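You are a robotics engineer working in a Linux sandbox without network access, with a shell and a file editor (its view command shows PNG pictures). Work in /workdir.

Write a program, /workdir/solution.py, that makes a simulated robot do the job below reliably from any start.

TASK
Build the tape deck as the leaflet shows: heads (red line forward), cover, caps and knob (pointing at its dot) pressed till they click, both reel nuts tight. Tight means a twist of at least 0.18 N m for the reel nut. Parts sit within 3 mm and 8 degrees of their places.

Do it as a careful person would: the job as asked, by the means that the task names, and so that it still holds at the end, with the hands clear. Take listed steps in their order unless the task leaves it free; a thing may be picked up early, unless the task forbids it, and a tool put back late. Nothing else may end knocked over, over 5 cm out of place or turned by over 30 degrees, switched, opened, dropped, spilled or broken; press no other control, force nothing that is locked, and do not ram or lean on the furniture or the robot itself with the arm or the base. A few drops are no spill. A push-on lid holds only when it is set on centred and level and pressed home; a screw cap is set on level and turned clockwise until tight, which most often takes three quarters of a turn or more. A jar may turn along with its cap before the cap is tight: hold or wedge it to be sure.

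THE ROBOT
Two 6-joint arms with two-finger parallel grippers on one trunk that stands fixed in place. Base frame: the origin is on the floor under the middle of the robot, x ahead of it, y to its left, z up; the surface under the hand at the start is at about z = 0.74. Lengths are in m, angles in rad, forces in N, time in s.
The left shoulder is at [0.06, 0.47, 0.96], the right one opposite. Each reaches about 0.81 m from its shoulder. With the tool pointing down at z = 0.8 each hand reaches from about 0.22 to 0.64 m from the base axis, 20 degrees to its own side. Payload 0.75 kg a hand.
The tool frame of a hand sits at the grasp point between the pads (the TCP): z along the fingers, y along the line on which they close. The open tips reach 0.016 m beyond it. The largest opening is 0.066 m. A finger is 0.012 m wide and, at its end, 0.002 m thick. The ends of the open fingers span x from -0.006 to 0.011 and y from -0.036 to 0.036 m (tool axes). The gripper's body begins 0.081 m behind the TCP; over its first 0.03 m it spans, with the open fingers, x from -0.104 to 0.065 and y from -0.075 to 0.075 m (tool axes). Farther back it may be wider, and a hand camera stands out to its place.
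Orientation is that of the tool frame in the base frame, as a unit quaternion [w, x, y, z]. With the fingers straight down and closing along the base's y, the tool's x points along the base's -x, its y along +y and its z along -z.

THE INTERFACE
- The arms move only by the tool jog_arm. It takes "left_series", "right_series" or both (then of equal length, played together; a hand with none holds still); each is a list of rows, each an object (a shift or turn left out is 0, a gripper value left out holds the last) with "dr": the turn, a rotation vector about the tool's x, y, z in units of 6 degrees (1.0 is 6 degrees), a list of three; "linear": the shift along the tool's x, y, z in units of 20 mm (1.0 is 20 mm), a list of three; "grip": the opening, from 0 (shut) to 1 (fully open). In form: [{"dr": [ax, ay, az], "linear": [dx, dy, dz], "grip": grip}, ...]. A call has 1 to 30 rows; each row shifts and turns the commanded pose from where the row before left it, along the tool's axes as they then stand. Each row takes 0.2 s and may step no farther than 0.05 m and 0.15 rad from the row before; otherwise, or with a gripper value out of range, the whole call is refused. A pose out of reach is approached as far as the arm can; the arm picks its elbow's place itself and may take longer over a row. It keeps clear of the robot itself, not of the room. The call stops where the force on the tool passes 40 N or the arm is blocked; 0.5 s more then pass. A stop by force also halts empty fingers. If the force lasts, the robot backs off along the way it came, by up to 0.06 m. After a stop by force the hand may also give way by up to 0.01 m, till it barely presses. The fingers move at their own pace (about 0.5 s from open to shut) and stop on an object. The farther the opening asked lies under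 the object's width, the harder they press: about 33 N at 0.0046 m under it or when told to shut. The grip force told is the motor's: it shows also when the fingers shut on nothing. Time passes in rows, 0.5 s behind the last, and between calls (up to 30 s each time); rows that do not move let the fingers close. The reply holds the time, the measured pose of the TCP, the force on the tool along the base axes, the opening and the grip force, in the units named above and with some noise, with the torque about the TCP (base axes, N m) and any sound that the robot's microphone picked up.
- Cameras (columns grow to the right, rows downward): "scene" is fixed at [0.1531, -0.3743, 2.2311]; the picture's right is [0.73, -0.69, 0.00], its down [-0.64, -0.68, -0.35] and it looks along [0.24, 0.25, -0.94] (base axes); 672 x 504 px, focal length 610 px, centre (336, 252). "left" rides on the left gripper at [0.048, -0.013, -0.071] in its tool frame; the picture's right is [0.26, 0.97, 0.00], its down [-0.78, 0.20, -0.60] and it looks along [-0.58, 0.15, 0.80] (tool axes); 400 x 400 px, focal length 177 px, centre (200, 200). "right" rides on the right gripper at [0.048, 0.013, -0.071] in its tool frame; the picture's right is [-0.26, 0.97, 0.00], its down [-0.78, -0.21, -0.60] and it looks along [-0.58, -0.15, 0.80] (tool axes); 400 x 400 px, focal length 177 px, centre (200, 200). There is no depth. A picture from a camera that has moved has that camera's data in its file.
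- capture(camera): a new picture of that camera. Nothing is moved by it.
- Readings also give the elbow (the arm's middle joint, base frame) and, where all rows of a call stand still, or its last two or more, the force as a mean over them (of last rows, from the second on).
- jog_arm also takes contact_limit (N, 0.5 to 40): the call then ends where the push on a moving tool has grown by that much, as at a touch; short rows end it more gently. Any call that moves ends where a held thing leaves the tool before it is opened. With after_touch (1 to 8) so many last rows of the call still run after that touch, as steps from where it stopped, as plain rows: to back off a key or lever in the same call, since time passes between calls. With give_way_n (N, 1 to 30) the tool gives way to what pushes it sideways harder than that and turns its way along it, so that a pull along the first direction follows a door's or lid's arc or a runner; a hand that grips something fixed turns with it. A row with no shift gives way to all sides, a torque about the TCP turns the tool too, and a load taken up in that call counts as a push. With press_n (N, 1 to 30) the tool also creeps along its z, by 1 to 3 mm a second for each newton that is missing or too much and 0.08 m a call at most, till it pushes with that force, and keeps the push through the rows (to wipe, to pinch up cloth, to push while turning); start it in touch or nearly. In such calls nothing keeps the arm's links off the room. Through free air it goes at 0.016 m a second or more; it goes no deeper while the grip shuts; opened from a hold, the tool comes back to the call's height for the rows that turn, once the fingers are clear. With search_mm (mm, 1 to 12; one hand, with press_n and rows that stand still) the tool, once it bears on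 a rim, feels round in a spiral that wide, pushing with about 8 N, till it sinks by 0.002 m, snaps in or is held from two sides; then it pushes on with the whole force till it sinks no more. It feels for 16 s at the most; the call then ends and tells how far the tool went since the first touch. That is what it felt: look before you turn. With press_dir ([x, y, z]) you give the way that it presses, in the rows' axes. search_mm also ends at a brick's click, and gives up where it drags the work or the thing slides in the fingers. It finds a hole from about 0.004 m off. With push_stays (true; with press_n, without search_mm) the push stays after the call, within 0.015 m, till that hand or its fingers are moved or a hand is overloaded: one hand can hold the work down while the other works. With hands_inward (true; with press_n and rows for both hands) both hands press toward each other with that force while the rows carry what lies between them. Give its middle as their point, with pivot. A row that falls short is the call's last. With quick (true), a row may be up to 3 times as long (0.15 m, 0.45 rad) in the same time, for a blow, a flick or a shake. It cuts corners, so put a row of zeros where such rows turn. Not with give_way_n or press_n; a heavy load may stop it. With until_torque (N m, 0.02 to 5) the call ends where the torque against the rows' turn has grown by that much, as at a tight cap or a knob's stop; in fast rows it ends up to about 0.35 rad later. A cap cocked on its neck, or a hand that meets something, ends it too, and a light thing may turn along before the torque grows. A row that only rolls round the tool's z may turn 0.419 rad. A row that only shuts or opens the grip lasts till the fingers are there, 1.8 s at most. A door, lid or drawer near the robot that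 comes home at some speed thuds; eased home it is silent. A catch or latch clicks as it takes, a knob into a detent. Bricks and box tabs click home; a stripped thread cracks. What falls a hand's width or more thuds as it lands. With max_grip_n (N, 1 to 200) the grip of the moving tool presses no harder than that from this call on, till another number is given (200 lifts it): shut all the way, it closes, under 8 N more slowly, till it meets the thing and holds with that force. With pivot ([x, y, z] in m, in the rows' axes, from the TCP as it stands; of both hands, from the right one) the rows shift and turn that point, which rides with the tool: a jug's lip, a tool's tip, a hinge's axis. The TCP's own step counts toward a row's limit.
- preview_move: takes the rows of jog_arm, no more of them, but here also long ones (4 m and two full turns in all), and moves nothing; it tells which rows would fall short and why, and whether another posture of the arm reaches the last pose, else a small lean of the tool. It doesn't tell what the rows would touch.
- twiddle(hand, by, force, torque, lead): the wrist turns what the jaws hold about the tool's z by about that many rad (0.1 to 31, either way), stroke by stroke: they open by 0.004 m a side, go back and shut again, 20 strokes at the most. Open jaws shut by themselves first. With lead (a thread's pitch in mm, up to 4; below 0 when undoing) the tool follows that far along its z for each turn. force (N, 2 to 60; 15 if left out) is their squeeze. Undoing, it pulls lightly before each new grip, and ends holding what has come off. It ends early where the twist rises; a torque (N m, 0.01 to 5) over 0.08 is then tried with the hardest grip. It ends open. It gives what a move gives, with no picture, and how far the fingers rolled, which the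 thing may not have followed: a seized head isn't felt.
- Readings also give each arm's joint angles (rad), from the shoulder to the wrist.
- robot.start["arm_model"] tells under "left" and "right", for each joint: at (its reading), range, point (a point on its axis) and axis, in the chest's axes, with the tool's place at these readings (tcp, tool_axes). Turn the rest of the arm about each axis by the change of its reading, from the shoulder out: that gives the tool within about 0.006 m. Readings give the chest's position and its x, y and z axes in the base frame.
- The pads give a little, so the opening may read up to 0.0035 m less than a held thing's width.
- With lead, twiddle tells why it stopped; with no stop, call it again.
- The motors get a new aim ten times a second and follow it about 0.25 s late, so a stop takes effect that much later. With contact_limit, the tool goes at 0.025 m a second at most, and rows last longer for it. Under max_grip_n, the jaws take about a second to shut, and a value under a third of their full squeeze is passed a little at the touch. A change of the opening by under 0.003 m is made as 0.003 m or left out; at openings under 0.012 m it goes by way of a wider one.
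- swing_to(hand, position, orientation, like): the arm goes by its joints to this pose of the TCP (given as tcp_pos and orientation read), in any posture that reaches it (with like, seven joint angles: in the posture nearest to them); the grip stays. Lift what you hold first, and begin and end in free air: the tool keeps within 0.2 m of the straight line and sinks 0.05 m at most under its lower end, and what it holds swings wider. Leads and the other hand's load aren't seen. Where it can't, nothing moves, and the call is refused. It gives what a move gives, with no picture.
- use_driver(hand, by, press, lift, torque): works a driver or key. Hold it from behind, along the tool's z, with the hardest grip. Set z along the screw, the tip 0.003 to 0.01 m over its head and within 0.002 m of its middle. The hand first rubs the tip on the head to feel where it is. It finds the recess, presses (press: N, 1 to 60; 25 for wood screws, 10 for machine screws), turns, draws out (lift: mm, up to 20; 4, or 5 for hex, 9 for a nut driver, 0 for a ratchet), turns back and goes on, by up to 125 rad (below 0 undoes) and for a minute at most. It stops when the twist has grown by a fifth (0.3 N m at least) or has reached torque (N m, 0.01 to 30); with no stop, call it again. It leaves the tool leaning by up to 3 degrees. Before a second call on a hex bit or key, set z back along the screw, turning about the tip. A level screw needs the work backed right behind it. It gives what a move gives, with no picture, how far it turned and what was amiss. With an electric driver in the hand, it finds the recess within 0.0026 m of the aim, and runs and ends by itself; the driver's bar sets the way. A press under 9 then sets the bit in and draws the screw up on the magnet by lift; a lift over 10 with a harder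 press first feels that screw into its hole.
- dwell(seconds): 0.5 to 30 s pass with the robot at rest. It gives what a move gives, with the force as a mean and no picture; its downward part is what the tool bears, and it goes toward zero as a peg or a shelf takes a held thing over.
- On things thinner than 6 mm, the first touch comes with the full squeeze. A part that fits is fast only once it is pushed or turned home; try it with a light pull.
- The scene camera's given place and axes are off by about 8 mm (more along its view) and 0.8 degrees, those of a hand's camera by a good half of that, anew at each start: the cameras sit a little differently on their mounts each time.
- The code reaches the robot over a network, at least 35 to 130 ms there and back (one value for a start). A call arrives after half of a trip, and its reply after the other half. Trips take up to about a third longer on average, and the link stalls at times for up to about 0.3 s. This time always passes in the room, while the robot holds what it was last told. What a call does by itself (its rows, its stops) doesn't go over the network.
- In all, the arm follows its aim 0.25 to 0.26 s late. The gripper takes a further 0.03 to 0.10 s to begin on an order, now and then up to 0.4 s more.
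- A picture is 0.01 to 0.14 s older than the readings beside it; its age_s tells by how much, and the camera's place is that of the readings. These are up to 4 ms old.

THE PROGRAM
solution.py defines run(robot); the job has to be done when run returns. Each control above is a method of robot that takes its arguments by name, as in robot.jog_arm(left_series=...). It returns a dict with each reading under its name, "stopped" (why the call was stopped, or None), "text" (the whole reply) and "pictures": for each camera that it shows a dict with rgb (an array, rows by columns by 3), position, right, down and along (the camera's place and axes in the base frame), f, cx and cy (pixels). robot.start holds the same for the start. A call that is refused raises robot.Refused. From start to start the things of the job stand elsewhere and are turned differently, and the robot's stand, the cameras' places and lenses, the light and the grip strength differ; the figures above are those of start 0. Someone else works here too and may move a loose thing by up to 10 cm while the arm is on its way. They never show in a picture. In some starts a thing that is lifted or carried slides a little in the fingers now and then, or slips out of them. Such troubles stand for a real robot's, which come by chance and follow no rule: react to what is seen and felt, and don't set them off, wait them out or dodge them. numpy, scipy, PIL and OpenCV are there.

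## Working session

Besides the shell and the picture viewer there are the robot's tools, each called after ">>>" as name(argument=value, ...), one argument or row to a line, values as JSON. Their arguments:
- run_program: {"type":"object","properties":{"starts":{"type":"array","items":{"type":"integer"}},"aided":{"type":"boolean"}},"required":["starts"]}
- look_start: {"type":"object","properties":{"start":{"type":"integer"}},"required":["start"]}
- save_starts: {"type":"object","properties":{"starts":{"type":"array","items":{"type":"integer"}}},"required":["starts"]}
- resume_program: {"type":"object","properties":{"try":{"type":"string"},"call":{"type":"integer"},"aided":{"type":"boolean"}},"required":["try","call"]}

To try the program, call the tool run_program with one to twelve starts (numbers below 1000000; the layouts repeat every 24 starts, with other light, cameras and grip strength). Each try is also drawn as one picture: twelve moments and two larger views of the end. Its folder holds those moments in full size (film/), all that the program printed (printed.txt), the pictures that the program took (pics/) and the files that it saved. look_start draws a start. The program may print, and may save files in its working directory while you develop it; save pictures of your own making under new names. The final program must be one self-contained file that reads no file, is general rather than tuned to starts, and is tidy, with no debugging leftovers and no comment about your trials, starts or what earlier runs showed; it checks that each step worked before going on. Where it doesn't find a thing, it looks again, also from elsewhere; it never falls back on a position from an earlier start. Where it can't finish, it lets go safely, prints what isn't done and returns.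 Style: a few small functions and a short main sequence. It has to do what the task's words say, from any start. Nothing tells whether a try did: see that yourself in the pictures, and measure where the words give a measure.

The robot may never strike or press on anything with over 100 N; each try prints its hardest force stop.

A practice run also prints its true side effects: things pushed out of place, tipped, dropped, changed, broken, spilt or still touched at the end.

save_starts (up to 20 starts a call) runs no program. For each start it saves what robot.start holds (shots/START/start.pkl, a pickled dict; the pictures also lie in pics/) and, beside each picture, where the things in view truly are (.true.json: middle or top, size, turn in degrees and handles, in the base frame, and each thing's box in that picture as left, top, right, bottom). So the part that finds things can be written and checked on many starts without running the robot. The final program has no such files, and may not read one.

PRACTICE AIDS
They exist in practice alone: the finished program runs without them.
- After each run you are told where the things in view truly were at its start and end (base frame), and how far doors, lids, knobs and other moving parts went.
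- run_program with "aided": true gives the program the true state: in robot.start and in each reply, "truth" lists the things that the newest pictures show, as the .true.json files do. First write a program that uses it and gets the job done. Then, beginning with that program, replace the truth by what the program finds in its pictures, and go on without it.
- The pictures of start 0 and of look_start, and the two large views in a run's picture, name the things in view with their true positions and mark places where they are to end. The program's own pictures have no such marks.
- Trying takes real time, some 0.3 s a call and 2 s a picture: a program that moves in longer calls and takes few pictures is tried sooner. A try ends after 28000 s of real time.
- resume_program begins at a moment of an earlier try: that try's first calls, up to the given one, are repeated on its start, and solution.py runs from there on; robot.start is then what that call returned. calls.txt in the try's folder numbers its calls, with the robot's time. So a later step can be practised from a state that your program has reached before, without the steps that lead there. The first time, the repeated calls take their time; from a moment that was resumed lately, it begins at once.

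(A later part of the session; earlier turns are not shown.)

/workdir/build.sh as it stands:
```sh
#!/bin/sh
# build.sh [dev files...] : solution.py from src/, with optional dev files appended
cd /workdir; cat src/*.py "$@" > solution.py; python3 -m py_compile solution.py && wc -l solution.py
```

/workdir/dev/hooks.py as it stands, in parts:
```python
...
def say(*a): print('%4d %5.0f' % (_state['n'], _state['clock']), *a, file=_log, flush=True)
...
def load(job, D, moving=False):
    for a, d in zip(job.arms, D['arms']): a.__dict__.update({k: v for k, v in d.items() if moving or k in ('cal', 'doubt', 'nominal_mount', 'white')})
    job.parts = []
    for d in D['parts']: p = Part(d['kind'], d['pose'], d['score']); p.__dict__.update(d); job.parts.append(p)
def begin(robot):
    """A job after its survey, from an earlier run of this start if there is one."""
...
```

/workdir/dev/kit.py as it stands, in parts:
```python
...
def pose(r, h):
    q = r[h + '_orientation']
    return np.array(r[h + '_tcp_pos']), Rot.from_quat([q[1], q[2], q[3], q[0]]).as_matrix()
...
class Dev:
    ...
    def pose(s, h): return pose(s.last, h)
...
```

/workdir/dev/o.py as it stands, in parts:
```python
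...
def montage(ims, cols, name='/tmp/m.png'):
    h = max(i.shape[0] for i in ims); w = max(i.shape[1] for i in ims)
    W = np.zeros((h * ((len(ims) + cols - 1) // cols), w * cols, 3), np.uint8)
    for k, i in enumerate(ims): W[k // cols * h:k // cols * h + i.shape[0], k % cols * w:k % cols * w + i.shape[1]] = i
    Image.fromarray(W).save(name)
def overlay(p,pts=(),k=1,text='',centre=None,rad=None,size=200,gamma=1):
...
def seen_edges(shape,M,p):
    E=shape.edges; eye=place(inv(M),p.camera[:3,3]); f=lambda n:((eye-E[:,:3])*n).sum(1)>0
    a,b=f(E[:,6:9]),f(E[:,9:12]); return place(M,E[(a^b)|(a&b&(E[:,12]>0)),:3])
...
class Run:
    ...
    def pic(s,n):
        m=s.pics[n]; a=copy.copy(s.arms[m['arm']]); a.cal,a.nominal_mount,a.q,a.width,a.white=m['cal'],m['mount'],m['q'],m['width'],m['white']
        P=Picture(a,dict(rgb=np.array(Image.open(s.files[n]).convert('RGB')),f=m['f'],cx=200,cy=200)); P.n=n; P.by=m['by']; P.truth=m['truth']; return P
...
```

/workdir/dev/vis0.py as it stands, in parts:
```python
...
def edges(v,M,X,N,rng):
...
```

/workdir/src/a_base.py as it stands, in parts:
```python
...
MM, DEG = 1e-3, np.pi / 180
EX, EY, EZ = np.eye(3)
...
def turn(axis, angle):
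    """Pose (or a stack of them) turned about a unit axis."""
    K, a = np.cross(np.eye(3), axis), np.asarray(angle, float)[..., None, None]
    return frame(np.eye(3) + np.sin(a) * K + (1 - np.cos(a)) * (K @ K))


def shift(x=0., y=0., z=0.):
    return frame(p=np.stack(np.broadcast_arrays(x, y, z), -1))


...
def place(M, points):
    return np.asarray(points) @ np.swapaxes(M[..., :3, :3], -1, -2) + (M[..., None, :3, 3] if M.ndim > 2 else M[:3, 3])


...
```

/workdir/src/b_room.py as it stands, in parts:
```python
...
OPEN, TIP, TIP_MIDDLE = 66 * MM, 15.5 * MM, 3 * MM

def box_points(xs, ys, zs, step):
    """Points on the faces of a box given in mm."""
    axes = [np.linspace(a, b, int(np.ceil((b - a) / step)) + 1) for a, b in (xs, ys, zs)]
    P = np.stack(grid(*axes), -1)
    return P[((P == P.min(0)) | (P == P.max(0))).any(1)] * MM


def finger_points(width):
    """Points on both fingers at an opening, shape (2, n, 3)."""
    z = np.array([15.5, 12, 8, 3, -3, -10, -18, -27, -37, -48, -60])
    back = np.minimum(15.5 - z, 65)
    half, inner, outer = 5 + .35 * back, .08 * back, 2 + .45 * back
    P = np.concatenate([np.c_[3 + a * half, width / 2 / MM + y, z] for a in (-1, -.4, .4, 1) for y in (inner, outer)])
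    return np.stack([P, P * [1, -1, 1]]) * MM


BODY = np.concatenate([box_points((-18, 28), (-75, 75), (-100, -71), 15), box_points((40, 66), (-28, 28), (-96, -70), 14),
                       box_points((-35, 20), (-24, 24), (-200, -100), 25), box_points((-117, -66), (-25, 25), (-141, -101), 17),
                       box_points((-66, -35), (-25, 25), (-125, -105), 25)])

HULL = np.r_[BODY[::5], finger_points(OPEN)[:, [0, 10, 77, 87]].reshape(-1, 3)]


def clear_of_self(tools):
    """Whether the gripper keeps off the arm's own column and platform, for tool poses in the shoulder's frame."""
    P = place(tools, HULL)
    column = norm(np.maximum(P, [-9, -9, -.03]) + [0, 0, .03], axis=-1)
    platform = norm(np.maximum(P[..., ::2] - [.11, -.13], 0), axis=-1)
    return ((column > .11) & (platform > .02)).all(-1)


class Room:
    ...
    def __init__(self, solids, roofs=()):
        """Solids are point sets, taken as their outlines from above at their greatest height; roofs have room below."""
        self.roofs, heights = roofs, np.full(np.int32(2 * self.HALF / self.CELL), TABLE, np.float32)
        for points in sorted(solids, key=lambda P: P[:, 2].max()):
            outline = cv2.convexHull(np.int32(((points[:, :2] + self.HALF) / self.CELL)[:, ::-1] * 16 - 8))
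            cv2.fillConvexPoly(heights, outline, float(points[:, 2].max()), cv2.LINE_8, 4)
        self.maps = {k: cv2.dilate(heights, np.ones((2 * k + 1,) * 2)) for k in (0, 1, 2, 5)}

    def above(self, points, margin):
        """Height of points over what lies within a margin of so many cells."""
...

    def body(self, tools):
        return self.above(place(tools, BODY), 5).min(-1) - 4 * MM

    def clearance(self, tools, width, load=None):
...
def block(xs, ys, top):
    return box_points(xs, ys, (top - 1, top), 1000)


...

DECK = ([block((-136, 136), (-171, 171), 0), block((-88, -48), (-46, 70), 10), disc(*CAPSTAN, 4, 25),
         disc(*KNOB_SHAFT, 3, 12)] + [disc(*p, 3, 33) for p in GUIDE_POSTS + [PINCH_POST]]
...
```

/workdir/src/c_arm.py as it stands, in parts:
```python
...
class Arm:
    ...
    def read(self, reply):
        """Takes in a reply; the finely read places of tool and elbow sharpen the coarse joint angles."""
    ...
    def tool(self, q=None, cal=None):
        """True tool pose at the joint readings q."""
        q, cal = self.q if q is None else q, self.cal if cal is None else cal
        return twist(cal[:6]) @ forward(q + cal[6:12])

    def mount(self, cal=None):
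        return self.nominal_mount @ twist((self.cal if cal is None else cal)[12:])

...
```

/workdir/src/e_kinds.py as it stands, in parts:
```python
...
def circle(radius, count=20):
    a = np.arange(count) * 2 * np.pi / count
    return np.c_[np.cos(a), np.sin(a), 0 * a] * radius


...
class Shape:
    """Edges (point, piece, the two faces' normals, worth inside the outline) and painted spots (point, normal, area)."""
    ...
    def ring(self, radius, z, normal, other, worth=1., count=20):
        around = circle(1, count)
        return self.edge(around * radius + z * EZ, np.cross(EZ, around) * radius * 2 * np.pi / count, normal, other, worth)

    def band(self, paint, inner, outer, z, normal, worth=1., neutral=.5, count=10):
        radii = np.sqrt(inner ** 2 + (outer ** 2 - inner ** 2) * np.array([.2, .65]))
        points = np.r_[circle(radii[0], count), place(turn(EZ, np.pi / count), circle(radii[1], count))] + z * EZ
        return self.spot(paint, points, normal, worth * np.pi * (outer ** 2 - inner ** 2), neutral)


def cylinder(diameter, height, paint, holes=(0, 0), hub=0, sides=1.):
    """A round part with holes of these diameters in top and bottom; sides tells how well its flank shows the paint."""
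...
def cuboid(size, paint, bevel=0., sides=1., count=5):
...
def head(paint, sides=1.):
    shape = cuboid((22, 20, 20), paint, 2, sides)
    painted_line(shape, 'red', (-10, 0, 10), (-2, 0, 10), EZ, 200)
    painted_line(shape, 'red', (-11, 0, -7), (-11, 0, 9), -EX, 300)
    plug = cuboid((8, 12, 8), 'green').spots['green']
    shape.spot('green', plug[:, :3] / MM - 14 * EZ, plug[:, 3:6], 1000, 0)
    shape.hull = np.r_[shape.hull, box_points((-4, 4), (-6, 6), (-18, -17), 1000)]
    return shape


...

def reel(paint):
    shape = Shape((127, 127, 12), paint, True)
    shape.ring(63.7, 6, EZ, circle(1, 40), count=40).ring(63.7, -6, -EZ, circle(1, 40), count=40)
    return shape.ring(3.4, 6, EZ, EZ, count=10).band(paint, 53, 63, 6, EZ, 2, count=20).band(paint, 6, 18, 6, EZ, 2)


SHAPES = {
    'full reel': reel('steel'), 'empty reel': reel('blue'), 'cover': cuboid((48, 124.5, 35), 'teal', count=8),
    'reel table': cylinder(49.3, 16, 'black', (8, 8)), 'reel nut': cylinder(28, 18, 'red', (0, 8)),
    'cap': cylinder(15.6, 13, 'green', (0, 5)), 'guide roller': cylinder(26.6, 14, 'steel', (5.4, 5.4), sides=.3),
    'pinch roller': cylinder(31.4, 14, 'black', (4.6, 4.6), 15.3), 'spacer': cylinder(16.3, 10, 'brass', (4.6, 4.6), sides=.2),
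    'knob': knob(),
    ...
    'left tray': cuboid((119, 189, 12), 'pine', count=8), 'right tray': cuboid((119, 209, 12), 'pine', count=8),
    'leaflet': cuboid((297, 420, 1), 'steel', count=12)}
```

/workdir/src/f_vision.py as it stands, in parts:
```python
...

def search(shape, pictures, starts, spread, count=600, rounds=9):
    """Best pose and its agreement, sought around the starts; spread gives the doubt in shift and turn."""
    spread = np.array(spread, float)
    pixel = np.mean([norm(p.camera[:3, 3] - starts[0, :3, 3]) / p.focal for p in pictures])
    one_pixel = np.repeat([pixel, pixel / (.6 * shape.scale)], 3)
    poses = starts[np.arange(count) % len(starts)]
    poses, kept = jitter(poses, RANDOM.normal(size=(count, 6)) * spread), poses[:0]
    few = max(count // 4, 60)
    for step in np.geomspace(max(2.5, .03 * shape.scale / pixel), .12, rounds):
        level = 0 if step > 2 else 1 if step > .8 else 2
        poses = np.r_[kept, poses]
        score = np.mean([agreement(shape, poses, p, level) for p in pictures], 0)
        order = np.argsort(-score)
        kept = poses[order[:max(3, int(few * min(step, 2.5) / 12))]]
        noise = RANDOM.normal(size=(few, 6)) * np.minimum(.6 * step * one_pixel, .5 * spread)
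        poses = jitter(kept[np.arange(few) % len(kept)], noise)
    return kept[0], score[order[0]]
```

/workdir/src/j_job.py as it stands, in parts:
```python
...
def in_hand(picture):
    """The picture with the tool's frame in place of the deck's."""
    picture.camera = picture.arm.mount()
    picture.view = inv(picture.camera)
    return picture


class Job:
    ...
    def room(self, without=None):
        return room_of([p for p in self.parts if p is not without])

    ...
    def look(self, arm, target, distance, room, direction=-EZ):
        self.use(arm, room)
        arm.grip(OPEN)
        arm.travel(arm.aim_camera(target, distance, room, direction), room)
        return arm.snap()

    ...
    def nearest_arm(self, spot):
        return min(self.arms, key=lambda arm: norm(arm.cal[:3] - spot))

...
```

View /tmp/m.png

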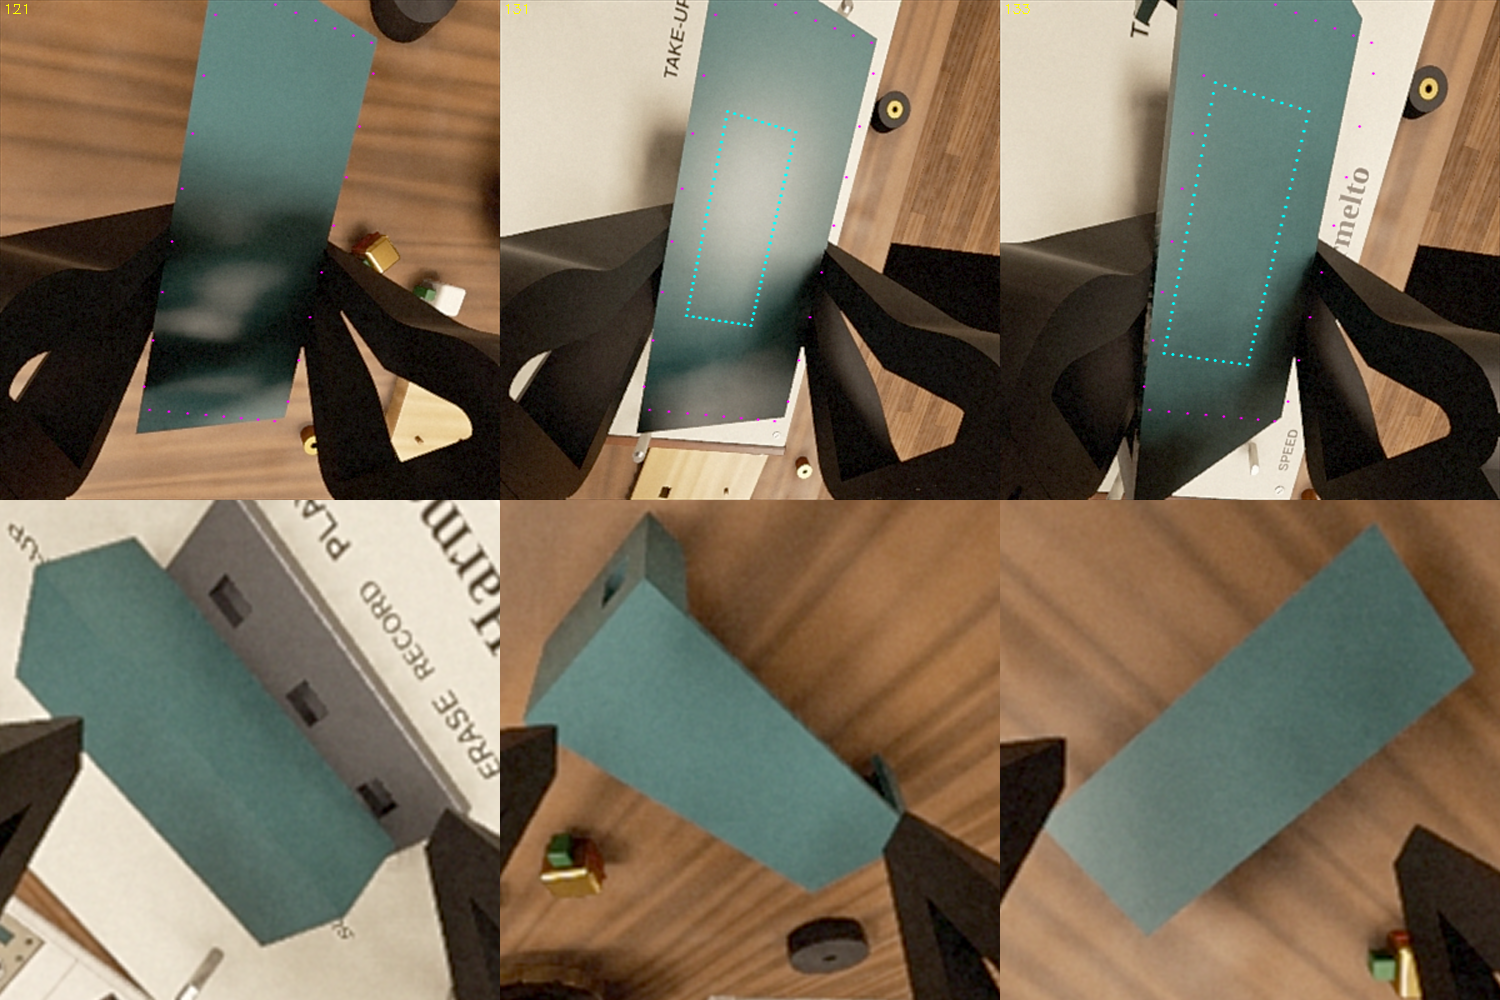

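```bash
cd /workdir && cat > dev/exp6.py <<'E'
def run(robot):
    job = begin(robot); room = job.room()
    cover = [p for p in job.parts if p.kind == 'cover'][0]; c = cover.pose[:3, 3]; arm = job.nearest_arm(c)
    for k in range(8):
        d = cover.pose[:3, :3] @ np.array([np.cos(k * np.pi / 4), np.sin(k * np.pi / 4), -.45])
        try: job.look(arm, c, .13, room, d)
        except Trouble as e: say(e)
    leaf = [p for p in job.parts if p.kind == 'leaflet'][0]
    for x, y in ((.07, .05), (.07, -.05), (.07, -.15), (-.09, -.05)):
        t = place(leaf.pose, [x, y, 0]); arm = job.nearest_arm(t)
        try: job.look(arm, t, .13, room, -leaf.pose[:3, 2])
        except Trouble as e: say(e)
E
./build.sh dev/hooks.py dev/exp6.py
```

```text
1348 solution.py
```

>>> run_program(
  starts=[30],
)

```text
start 30: the program ran to its end; ended at 69 s after 41 calls; force stops 0; side effects: none; picture: runs/019_start30/film.png
truly, at the start (base frame, m): reel table middle [0.586, 0.264, 0.748], turned -108.0 degrees; full reel middle [0.525, 0.122, 0.782], turned -98.0 degrees; reel table middle [0.61, -0.538, 0.748], turned 72.0 degrees; empty reel middle [0.601, -0.42, 0.782], turned -91.0 degrees; roller spacer middle [0.612, 0.155, 0.745], turned -79.0 degrees; guide roller middle [0.291, -0.633, 0.747], turned -21.0 degrees; roller spacer middle [0.239, -0.011, 0.745], turned -28.0 degrees; guide roller middle [0.436, -0.648, 0.747], turned 40.0 degrees; roller spacer middle [0.251, 0.128, 0.745], turned 159.0 degrees; pinch roller middle [0.493, -0.521, 0.747], turned -166.0 degrees; reel nut middle [0.366, -0.527, 0.761], turned -9.0 degrees; reel nut middle [0.432, -0.569, 0.749], turned 49.0 degrees; roller cap middle [0.349, -0.372, 0.758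], turned 173.0 degrees; roller cap middle [0.257, -0.43, 0.746], turned -161.0 degrees; roller cap middle [0.253, -0.37, 0.746], turned -6.0 degrees; erase head middle [0.446, 0.075, 0.75], turned 180.0 degrees
truly, at the end (base frame, m): full reel middle [0.525, 0.122, 0.782], turned -98.0 degrees; reel table middle [0.61, -0.538, 0.748], turned 72.0 degrees; empty reel middle [0.601, -0.42, 0.782], turned -91.0 degrees; roller spacer middle [0.612, 0.155, 0.745], turned -79.0 degrees; guide roller middle [0.291, -0.633, 0.747], turned -21.0 degrees; roller spacer middle [0.239, -0.011, 0.745], turned -28.0 degrees; roller spacer middle [0.251, 0.128, 0.745], turned 159.0 degrees; reel nut middle [0.366, -0.527, 0.761], turned -9.0 degrees; roller cap middle [0.257, -0.43, 0.746], turned -161.0 degrees; roller cap middle [0.253, -0.37, 0.746], turned -6.0 degrees; erase head middle [0.446, 0.075, 0.75], turned 180.0 degrees; record head middle [0.511, 0.264, 0.75], turned -4.0 degrees; play head middle [0.424, 0.2, 0.75], turned 138.0 degrees; head cover middle [0.447, 0.362, 0.758], turned -173.0 degrees; speed knob middle [0.318, 0.072, 0.761], turned -132.0 degrees; tape deck leaflet middle [0.777, -0.093, 0.873], turned -94.0 degrees
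```

```bash
cd /workdir && cat > /tmp/a.py <<'E'
exec(open('/workdir/dev/o.py').read())
R=Run(19,30); D=pickle.load(open('runs/017_start30/stock.pkl','rb')); c=[p for p in D['parts'] if p['kind']=='cover'][0]['pose']; ims=[]
ns=list(R.pics)
for n in ns[:8]: p=R.pic(n); ims.append(overlay(p,[seen_edges(SHAPES['cover'],c,p)],centre=c[:3,3],rad=.07,size=400,gamma=.6,text=n))
for n in ns[8:]: ims.append(overlay(R.pic(n),text=n))
montage(ims,4)
E
python3 /tmp/a.py; cat runs/019_start30/dev.txt
```

```text
   0     0 loaded /workdir/runs/017_start30/stock.pkl
```

View /tmp/m.png

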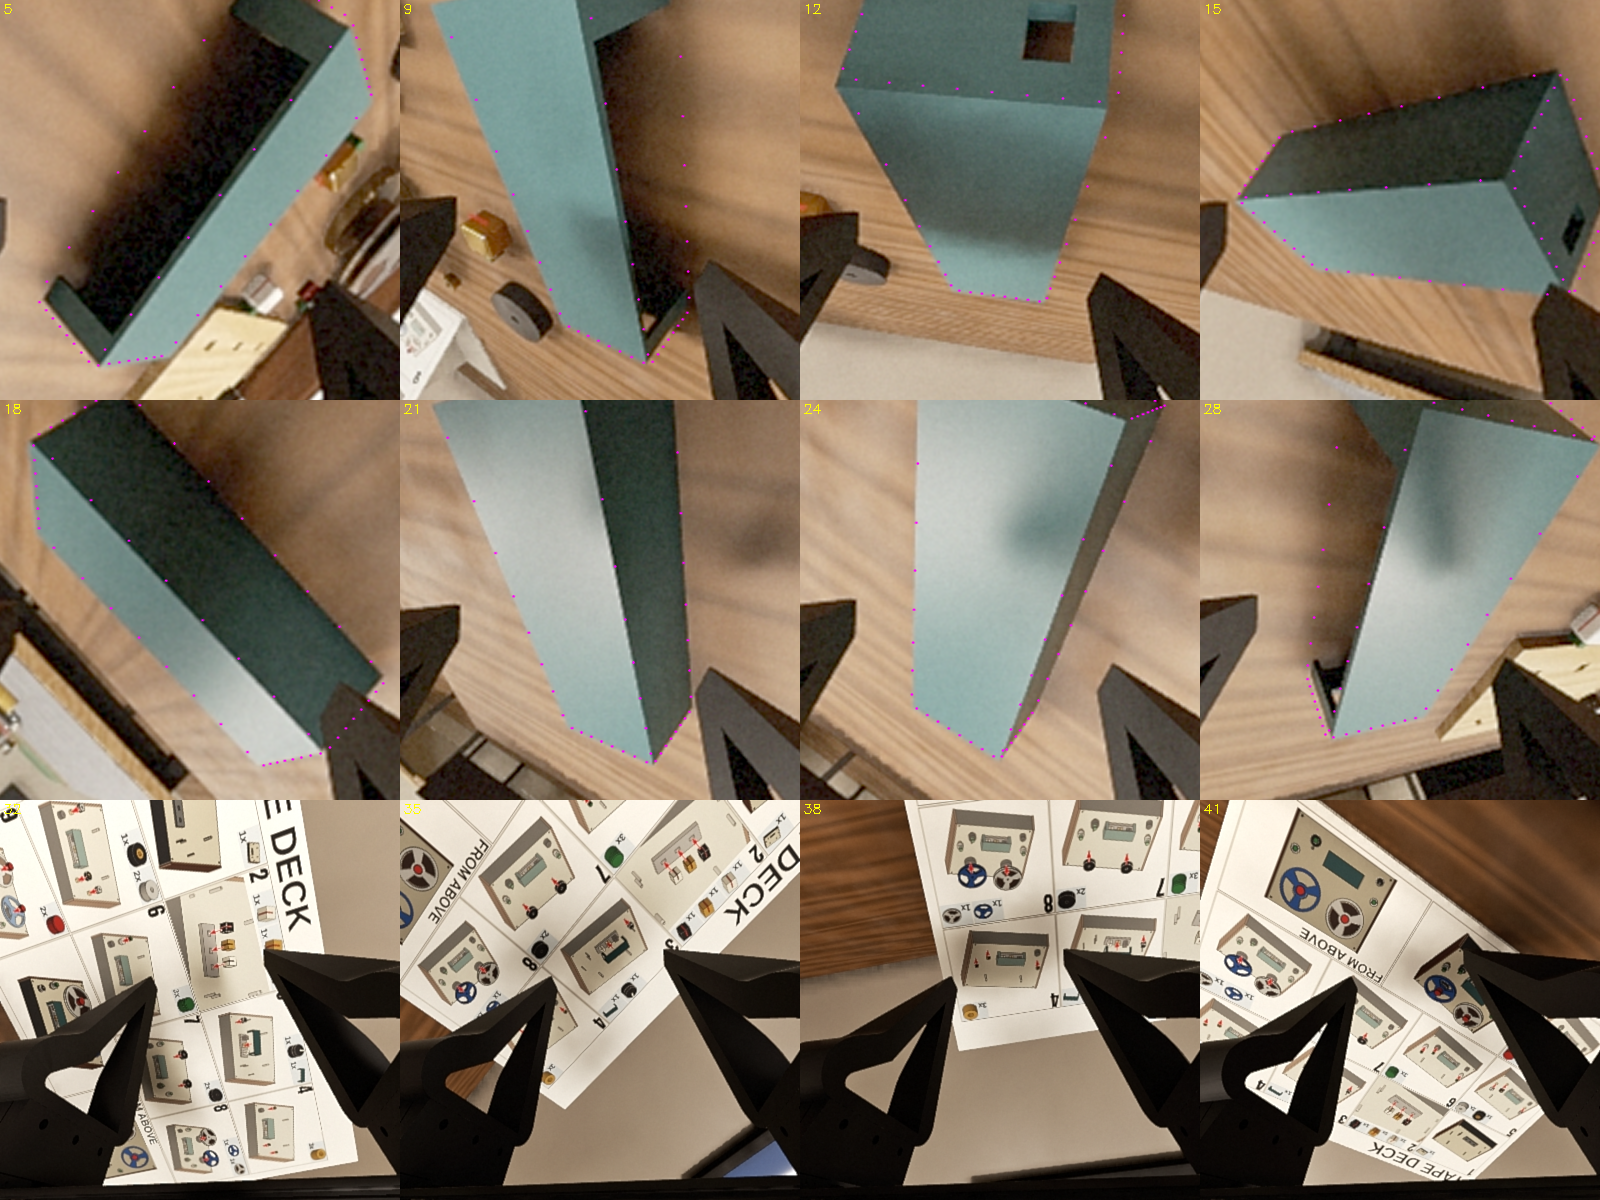

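```bash
cd /workdir && cat > /tmp/a.py <<'E'
exec(open('/workdir/dev/o.py').read())
ims=[]; c=[]
for run,s in ((17,24),(17,30)):
    R=Run(run,s)
    for n in list(R.pics)[32:]:
        m=R.pics[n]; a=R.arms[m['arm']]; a.cal,a.nominal_mount=m['cal'],m['mount']; cam=a.tool(m['q'])@a.mount()
        for t in ([-.135,.165,-.005],[.135,.165,-.005],[-.135,-.165,-.005]):
            Y=place(inv(cam),np.array(t)); u=Y[:2]/Y[2]
            if Y[2]>0 and abs(u[0])<.9 and -.95<u[1]<.1 and m['width']>.06: c.append((norm(Y),run,s,n,t))
c.sort()
for d,run,s,n,t in c[:8]:
    p=Run(run,s).pic(n); y=np.sign(t[1]); L=lambda a,b:np.linspace(a,b,60)*MM
    ims.append(overlay(p,[np.r_[L((-134.6,y*161.7,0),(134.6,y*161.7,0)),L((np.sign(t[0])*134.6,-161.7,0),(np.sign(t[0])*134.6,161.7,0))],np.r_[L((-136,y*171,0),(136,y*171,0)),L((np.sign(t[0])*136,y*171,0),(np.sign(t[0])*136,y*171,-74.5))[::3]]],centre=t,rad=.05,size=400,gamma=.6,text='%d %d %s'%(s,n,(p.camera[:3,3]*1e3).round())))
montage(ims,4)
E
python3 /tmp/a.py
```

```text
(no output)
```

View /tmp/m.png

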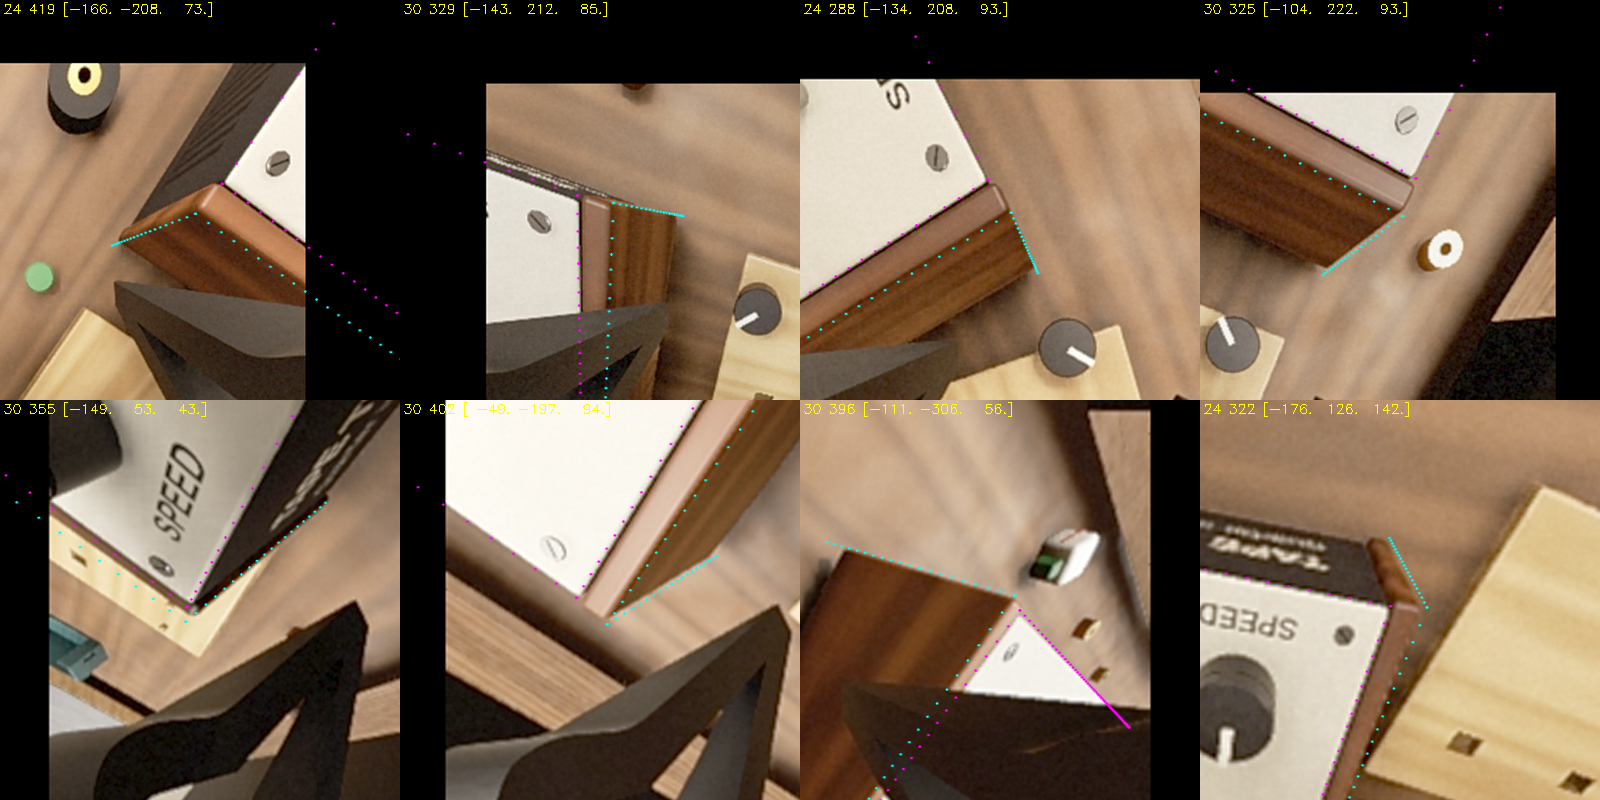

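```bash
cd /workdir && grep "^2\(4[5-9]\|5[0-3]\) " runs/017_start24/jog.txt | cut -d'|' -f1 | sed 's/stopped in.*one//' | cut -c1-200; cat > /tmp/a.py <<'E'
exec(open('/workdir/dev/o.py').read())
R=Run(17,24); p=R.pic(250); M=p.arm.tool(p.q); print(M); 
for c in ([-105.5,25,-99],[-105.5,-25,-99],[64,28,-84],[64,-28,-84],[0,75,-76],[0,-75,-76],[0,0,-200]): print(c,place(M,np.array(c)*MM)*1e3)
print(p.arm.cal[:3])
E
python3 /tmp/a.py
```

```text
245 421.7 r settle 5   q [ 534  656 1585 1166  810 1255] tip [-67.08 -20.33  23.18] w 20.7 F [0.0, 0.4, 0.2] T [0.0, 0.02, -0.01] G 32.8 
246 423.3 r settle 5   q [ 534  654 1584 1171  816 1251] tip [-67.45 -19.3   26.  ] w 20.7 F [0.5, 0.7, 0.8] T [0.02, 0.02, 0.0] G 33.1 
247 425.0 r settle 5   q [ 537  652 1588 1175  807 1251] tip [-67.71 -18.63  25.42] w 20.7 F [0.6, 0.8, 0.5] T [0.02, -0.02, 0.03] G 32.2 
249 434.1 r press 2 {'press_n': 20, 'search_mm': 4}  q [ 525  680 1612 1287  811 1135] tip [-67.61 -19.27  15.13] w 20.7 F [-2.5, -2.7, 2.0] T [-0.02, 0.12, 0.0] G 33.8 
251 436.7 r press 10 {'press_n': 20}  q [ 523  683 1612 1295  816 1119] tip [-67.28 -19.28  15.05] w 20.7 F [-10.9, -8.5, 17.0] T [-2.45, 0.37, -0.56] G 33.0 
253 438.8 r grip 1   q [ 522  683 1612 1296  819 1121] tip [-67.51 -19.33  15.31] w 32.0 F [-0.2, -0.3, 0.1] T [-0.02, -0.02, -0.04] G 0.1 
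[[ 0.006  1.     0.01  -0.068]
 [ 0.603 -0.012  0.797 -0.033]
 [ 0.797  0.001 -0.603  0.022]
 [ 0.     0.     0.     1.   ]]
[-105.5, 25, -99] [ -44.421 -176.324   -2.286]
[-105.5, -25, -99] [ -94.418 -175.743   -2.323]
[64, 28, -84] [-40.186 -62.128 123.831]
[64, -28, -84] [-96.182 -61.477 123.79 ]
[0, 75, -76] [  6.477 -94.911  68.002]
[0, -75, -76] [-143.513  -93.167   67.893]
[0, 0, -200] [ -69.722 -192.914  142.768]
[-0.469 -0.422  0.146]
```

```bash
cd /workdir && cat > /tmp/a.py <<'E'
exec(open('/workdir/dev/o.py').read())
R=Run(18,30); ims=[]
for n in (118,120,122,124,126,136,53,59):
    p=in_hand(R.pic(n)); ims.append(overlay(p,[],centre=[0,0,.02],rad=.04,size=400,gamma=.55,text=n))
montage(ims,4)
E
python3 /tmp/a.py
```

```text
(no output)
```

View /tmp/m.png

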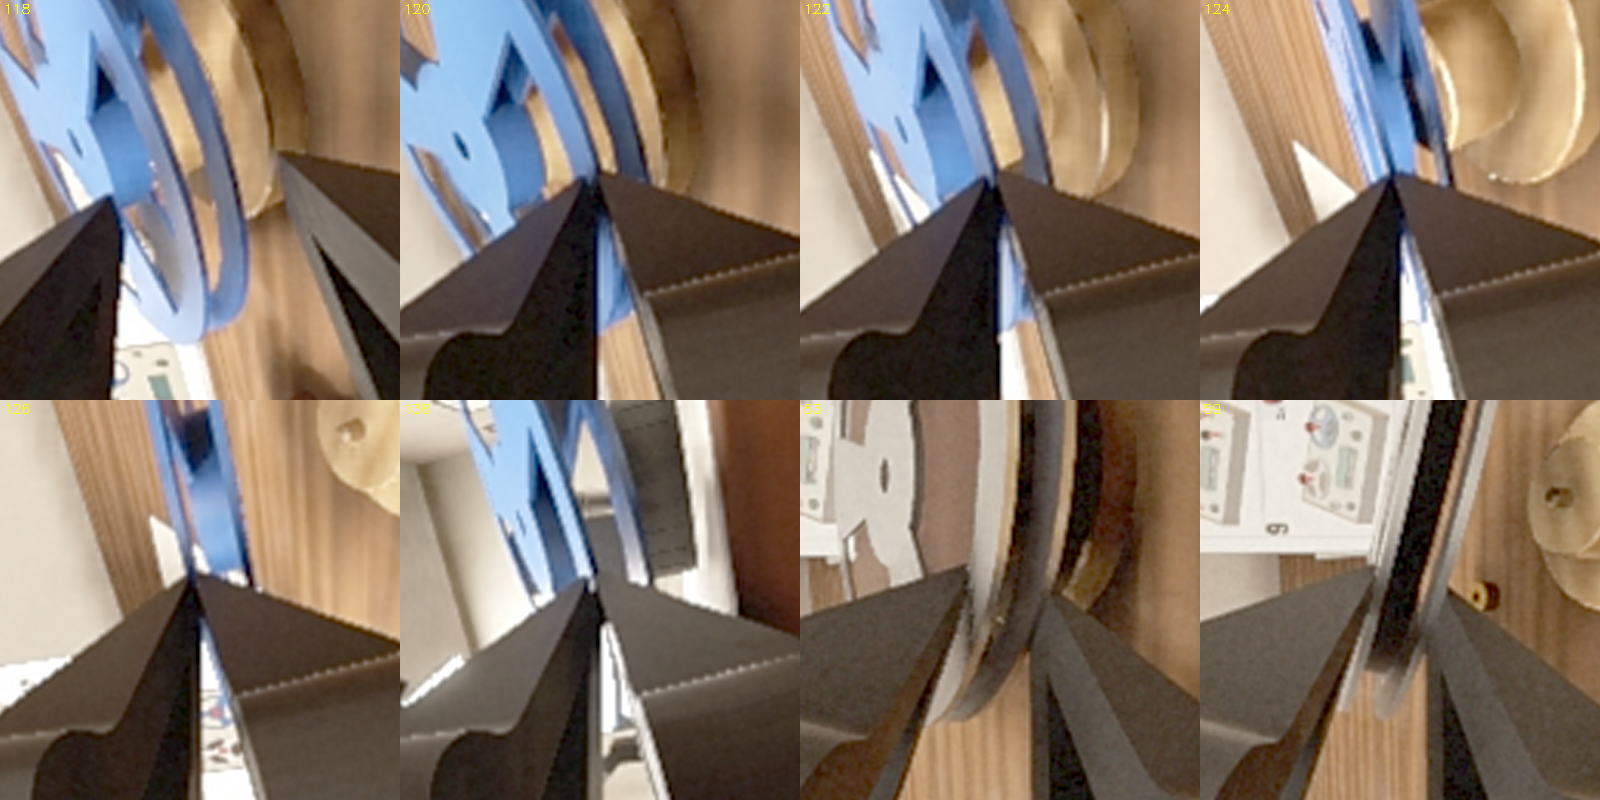

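```bash
cd /workdir
python3 - <<'E'
s=open('/workdir/src/b_room.py').read()
a=s.index("def finger_points"); b=s.index("def clear_of_self")
s=s[:a]+'''def finger_points(width):
    """Points on both fingers at an opening, shape (2, n, 3)."""
    z = np.array([15.5, 12, 8, 3, -3, -10, -18, -27, -37, -50, -64])
    back = np.minimum(15.5 - z, 67)
    low, high, inner, outer = -2 - .38 * back, 8 + .3 * back, .08 * back, 2 + .39 * back
    P = np.concatenate([np.c_[low + a * (high - low), width / 2 / MM + y, z] for a in (0, .3, .7, 1) for y in (inner, outer)])
    return np.stack([P, P * [1, -1, 1]]) * MM


BODY = np.concatenate([box_points((-18, 18), (-75, 75), (-100, -76), (18, 14, 24)),
                       box_points((40, 65), (-28, 28), (-100, -80), (13, 14, 20)),
                       box_points((-35, 25), (-25, 25), (-220, -110), (60, 25, 28)),
                       place(shift(-.106, 0, -.099) @ turn(EY, 25 * DEG), box_points((0, 66), (-25, 25), (-25, 0), (17, 13, 25)))])
HULL = np.r_[BODY[::3], finger_points(OPEN)[:, [0, 10, 77, 87]].reshape(-1, 3)]


'''+s[b:]
s=s.replace("""    axes = [np.linspace(a, b, int(np.ceil((b - a) / step)) + 1) for a, b in (xs, ys, zs)]""","""    axes = [np.linspace(a, b, int(np.ceil((b - a) / s)) + 1) for (a, b), s in zip((xs, ys, zs), np.broadcast_to(step, 3))]""")
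s=s.replace("def box_points(xs, ys, zs, step):","def box_points(xs, ys, zs, step=1000):").replace("(top - 1, top), 1000)","(top - 1, top))")
s=s.replace("for k in (0, 1, 2, 5)}","for k in (0, 1, 2, 6)}")
s=s.replace("""    def body(self, tools):
        return self.above(place(tools, BODY), 5).min(-1) - 4 * MM
""","""    def body(self, tools, margin=2):
        return self.above(place(tools, BODY), margin).min(-1)
""")
s=s.replace("block((-136, 136), (-171, 171), 0)","block((-135, 135), (-170, 170), 0)")
open('/workdir/src/b_room.py','w').write(s)

s=open('/workdir/src/e_kinds.py').read()
s=s.replace(", 1000)",")").replace("plug[:, 3:6], 0)","plug[:, 3:6], 1000, 0)")
s=s.replace('''def reel(paint):
    shape = Shape((127, 127, 12), paint, True)
    shape.ring(63.7, 6, EZ, circle(1, 40), count=40).ring(63.7, -6, -EZ, circle(1, 40), count=40)
    return shape.ring(3.4, 6, EZ, EZ, count=10).band(paint, 53, 63, 6, EZ, 2, count=20).band(paint, 6, 18, 6, EZ, 2)
''','''def cover():
    """A box that is open below and at the front."""
    shape = cuboid((48, 124.5, 35), 'teal', count=8)
    front = shape.edges[:, 0] < -23 * MM
    shape.edges[front & (shape.edges[:, 2] < -17 * MM), :3] += [0, 0, 31.5 * MM]
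    spots = shape.spots['teal']
    spots[spots[:, 3] < -.5, 6:] *= [-.5, 1]
    return shape


def reel(paint):
    shape = Shape((127, 127, 12), paint, True)
    for up in (EZ, -EZ):
        z = 6 * up[2]
        shape.ring(63.7, z, up, circle(1, 40), count=40).ring(3.4, z, up, up, count=10)
        shape.band(paint, 53, 63, z, up, 2, count=20).band(paint, 6, 18, z, up, 2)
    return shape
''')
s=s.replace("'cover': cuboid((48, 124.5, 35), 'teal', count=8),","'cover': cover(),")
s=s.replace("    'leaflet': cuboid((297, 420, 1), 'steel', count=12)}","    'leaflet': cuboid((297, 420, 1), 'steel', count=12), 'stand': cylinder(72, 36, 'pine')}")
open('/workdir/src/e_kinds.py','w').write(s)

s=open('/workdir/src/f_vision.py').read()
s=s.replace('''def search(shape, pictures, starts, spread, count=600, rounds=9):
    """Best pose and its agreement, sought around the starts; spread gives the doubt in shift and turn."""''','''def surprise(poses, expected, shifts, angle):
    """What it costs poses to differ from the expected one, given the usual shifts along the axes and the usual turn."""
    moved = (poses[:, :3, 3] - expected[:3, 3]) / shifts
    turned = norm(poses[:, :3, :3] - expected[:3, :3], axis=(1, 2)) / (2 ** .5 * angle)
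    return .05 * (np.log1p(moved ** 2).sum(1) + np.log1p(turned ** 2))


def search(shape, pictures, starts, spread, count=600, rounds=9, cost=lambda poses: 0):
    """Best pose and its agreement, sought around the starts; spread gives the doubt in shift and turn."""''')
s=s.replace("        order = np.argsort(-score)\n","        order = np.argsort(cost(poses) - score)\n")
open('/workdir/src/f_vision.py','w').write(s)
E
grep -n "plug" src/e_kinds.py; cat > /tmp/a.py <<'E'
exec(open('/workdir/dev/o.py').read())
print(len(BODY),len(HULL))
P=np.r_[BODY,finger_points(0).reshape(-1,3)]
for u,m in [((-.707,0,-.707),16.7),((-.8229,0,-.568),15.3),((-.942,0,-.334),31.9),((.8206,0,-.5715),29.1),((.908,0,-.419),53.5),((.985,0,-.172),90.9),((0,-.818,-.575),17.9),((0,-.966,-.2576),52),((.31,-.706,-.637),10.8),((-.271,-.767,-.582),16.9)]: print(m, round(-(P@u).min()*1e3,1))
S={}
for n in range(24):
    for f in glob.glob(f'/workdir/shots/{n}/pics/*.true.json'):
        for t in json.load(open(f))['things']:
            if t.get('tilt')==0 and 'size' in t: S.setdefault(t['name'],set()).add(tuple(t['size']))
for k,v in S.items(): print(k,list(v)[:4])
D=pickle.load(open('dev/selfcol.pkl','rb')); print(type(D),len(D), D[0] if isinstance(D,list) else None)
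E
python3 /tmp/a.py
```

```text
91:    plug = cuboid((8, 12, 8), 'green').spots['green']
92:    shape.spot('green', plug[:, :3] / MM - 14 * EZ, plug[:, 3:6], 1000, 0)
182 69
16.7 16.6
15.3 15.4
31.9 34.5
29.1 30.4
53.5 54.9
90.9 93.9
17.9 17.6
52 52.9
10.8 11.9
16.9 18.2
reel table [(0.05, 0.05, 0.016)]
full reel [(0.127, 0.127, 0.012)]
empty reel [(0.127, 0.127, 0.012)]
roller spacer [(0.016, 0.016, 0.01)]
guide roller [(0.026, 0.026, 0.014)]
pinch roller [(0.032, 0.032, 0.014)]
reel nut [(0.028, 0.028, 0.018)]
roller cap [(0.016, 0.016, 0.013)]
erase head [(0.02, 0.022, 0.028)]
record head [(0.02, 0.022, 0.028)]
<class 'tuple'> 2 None
```

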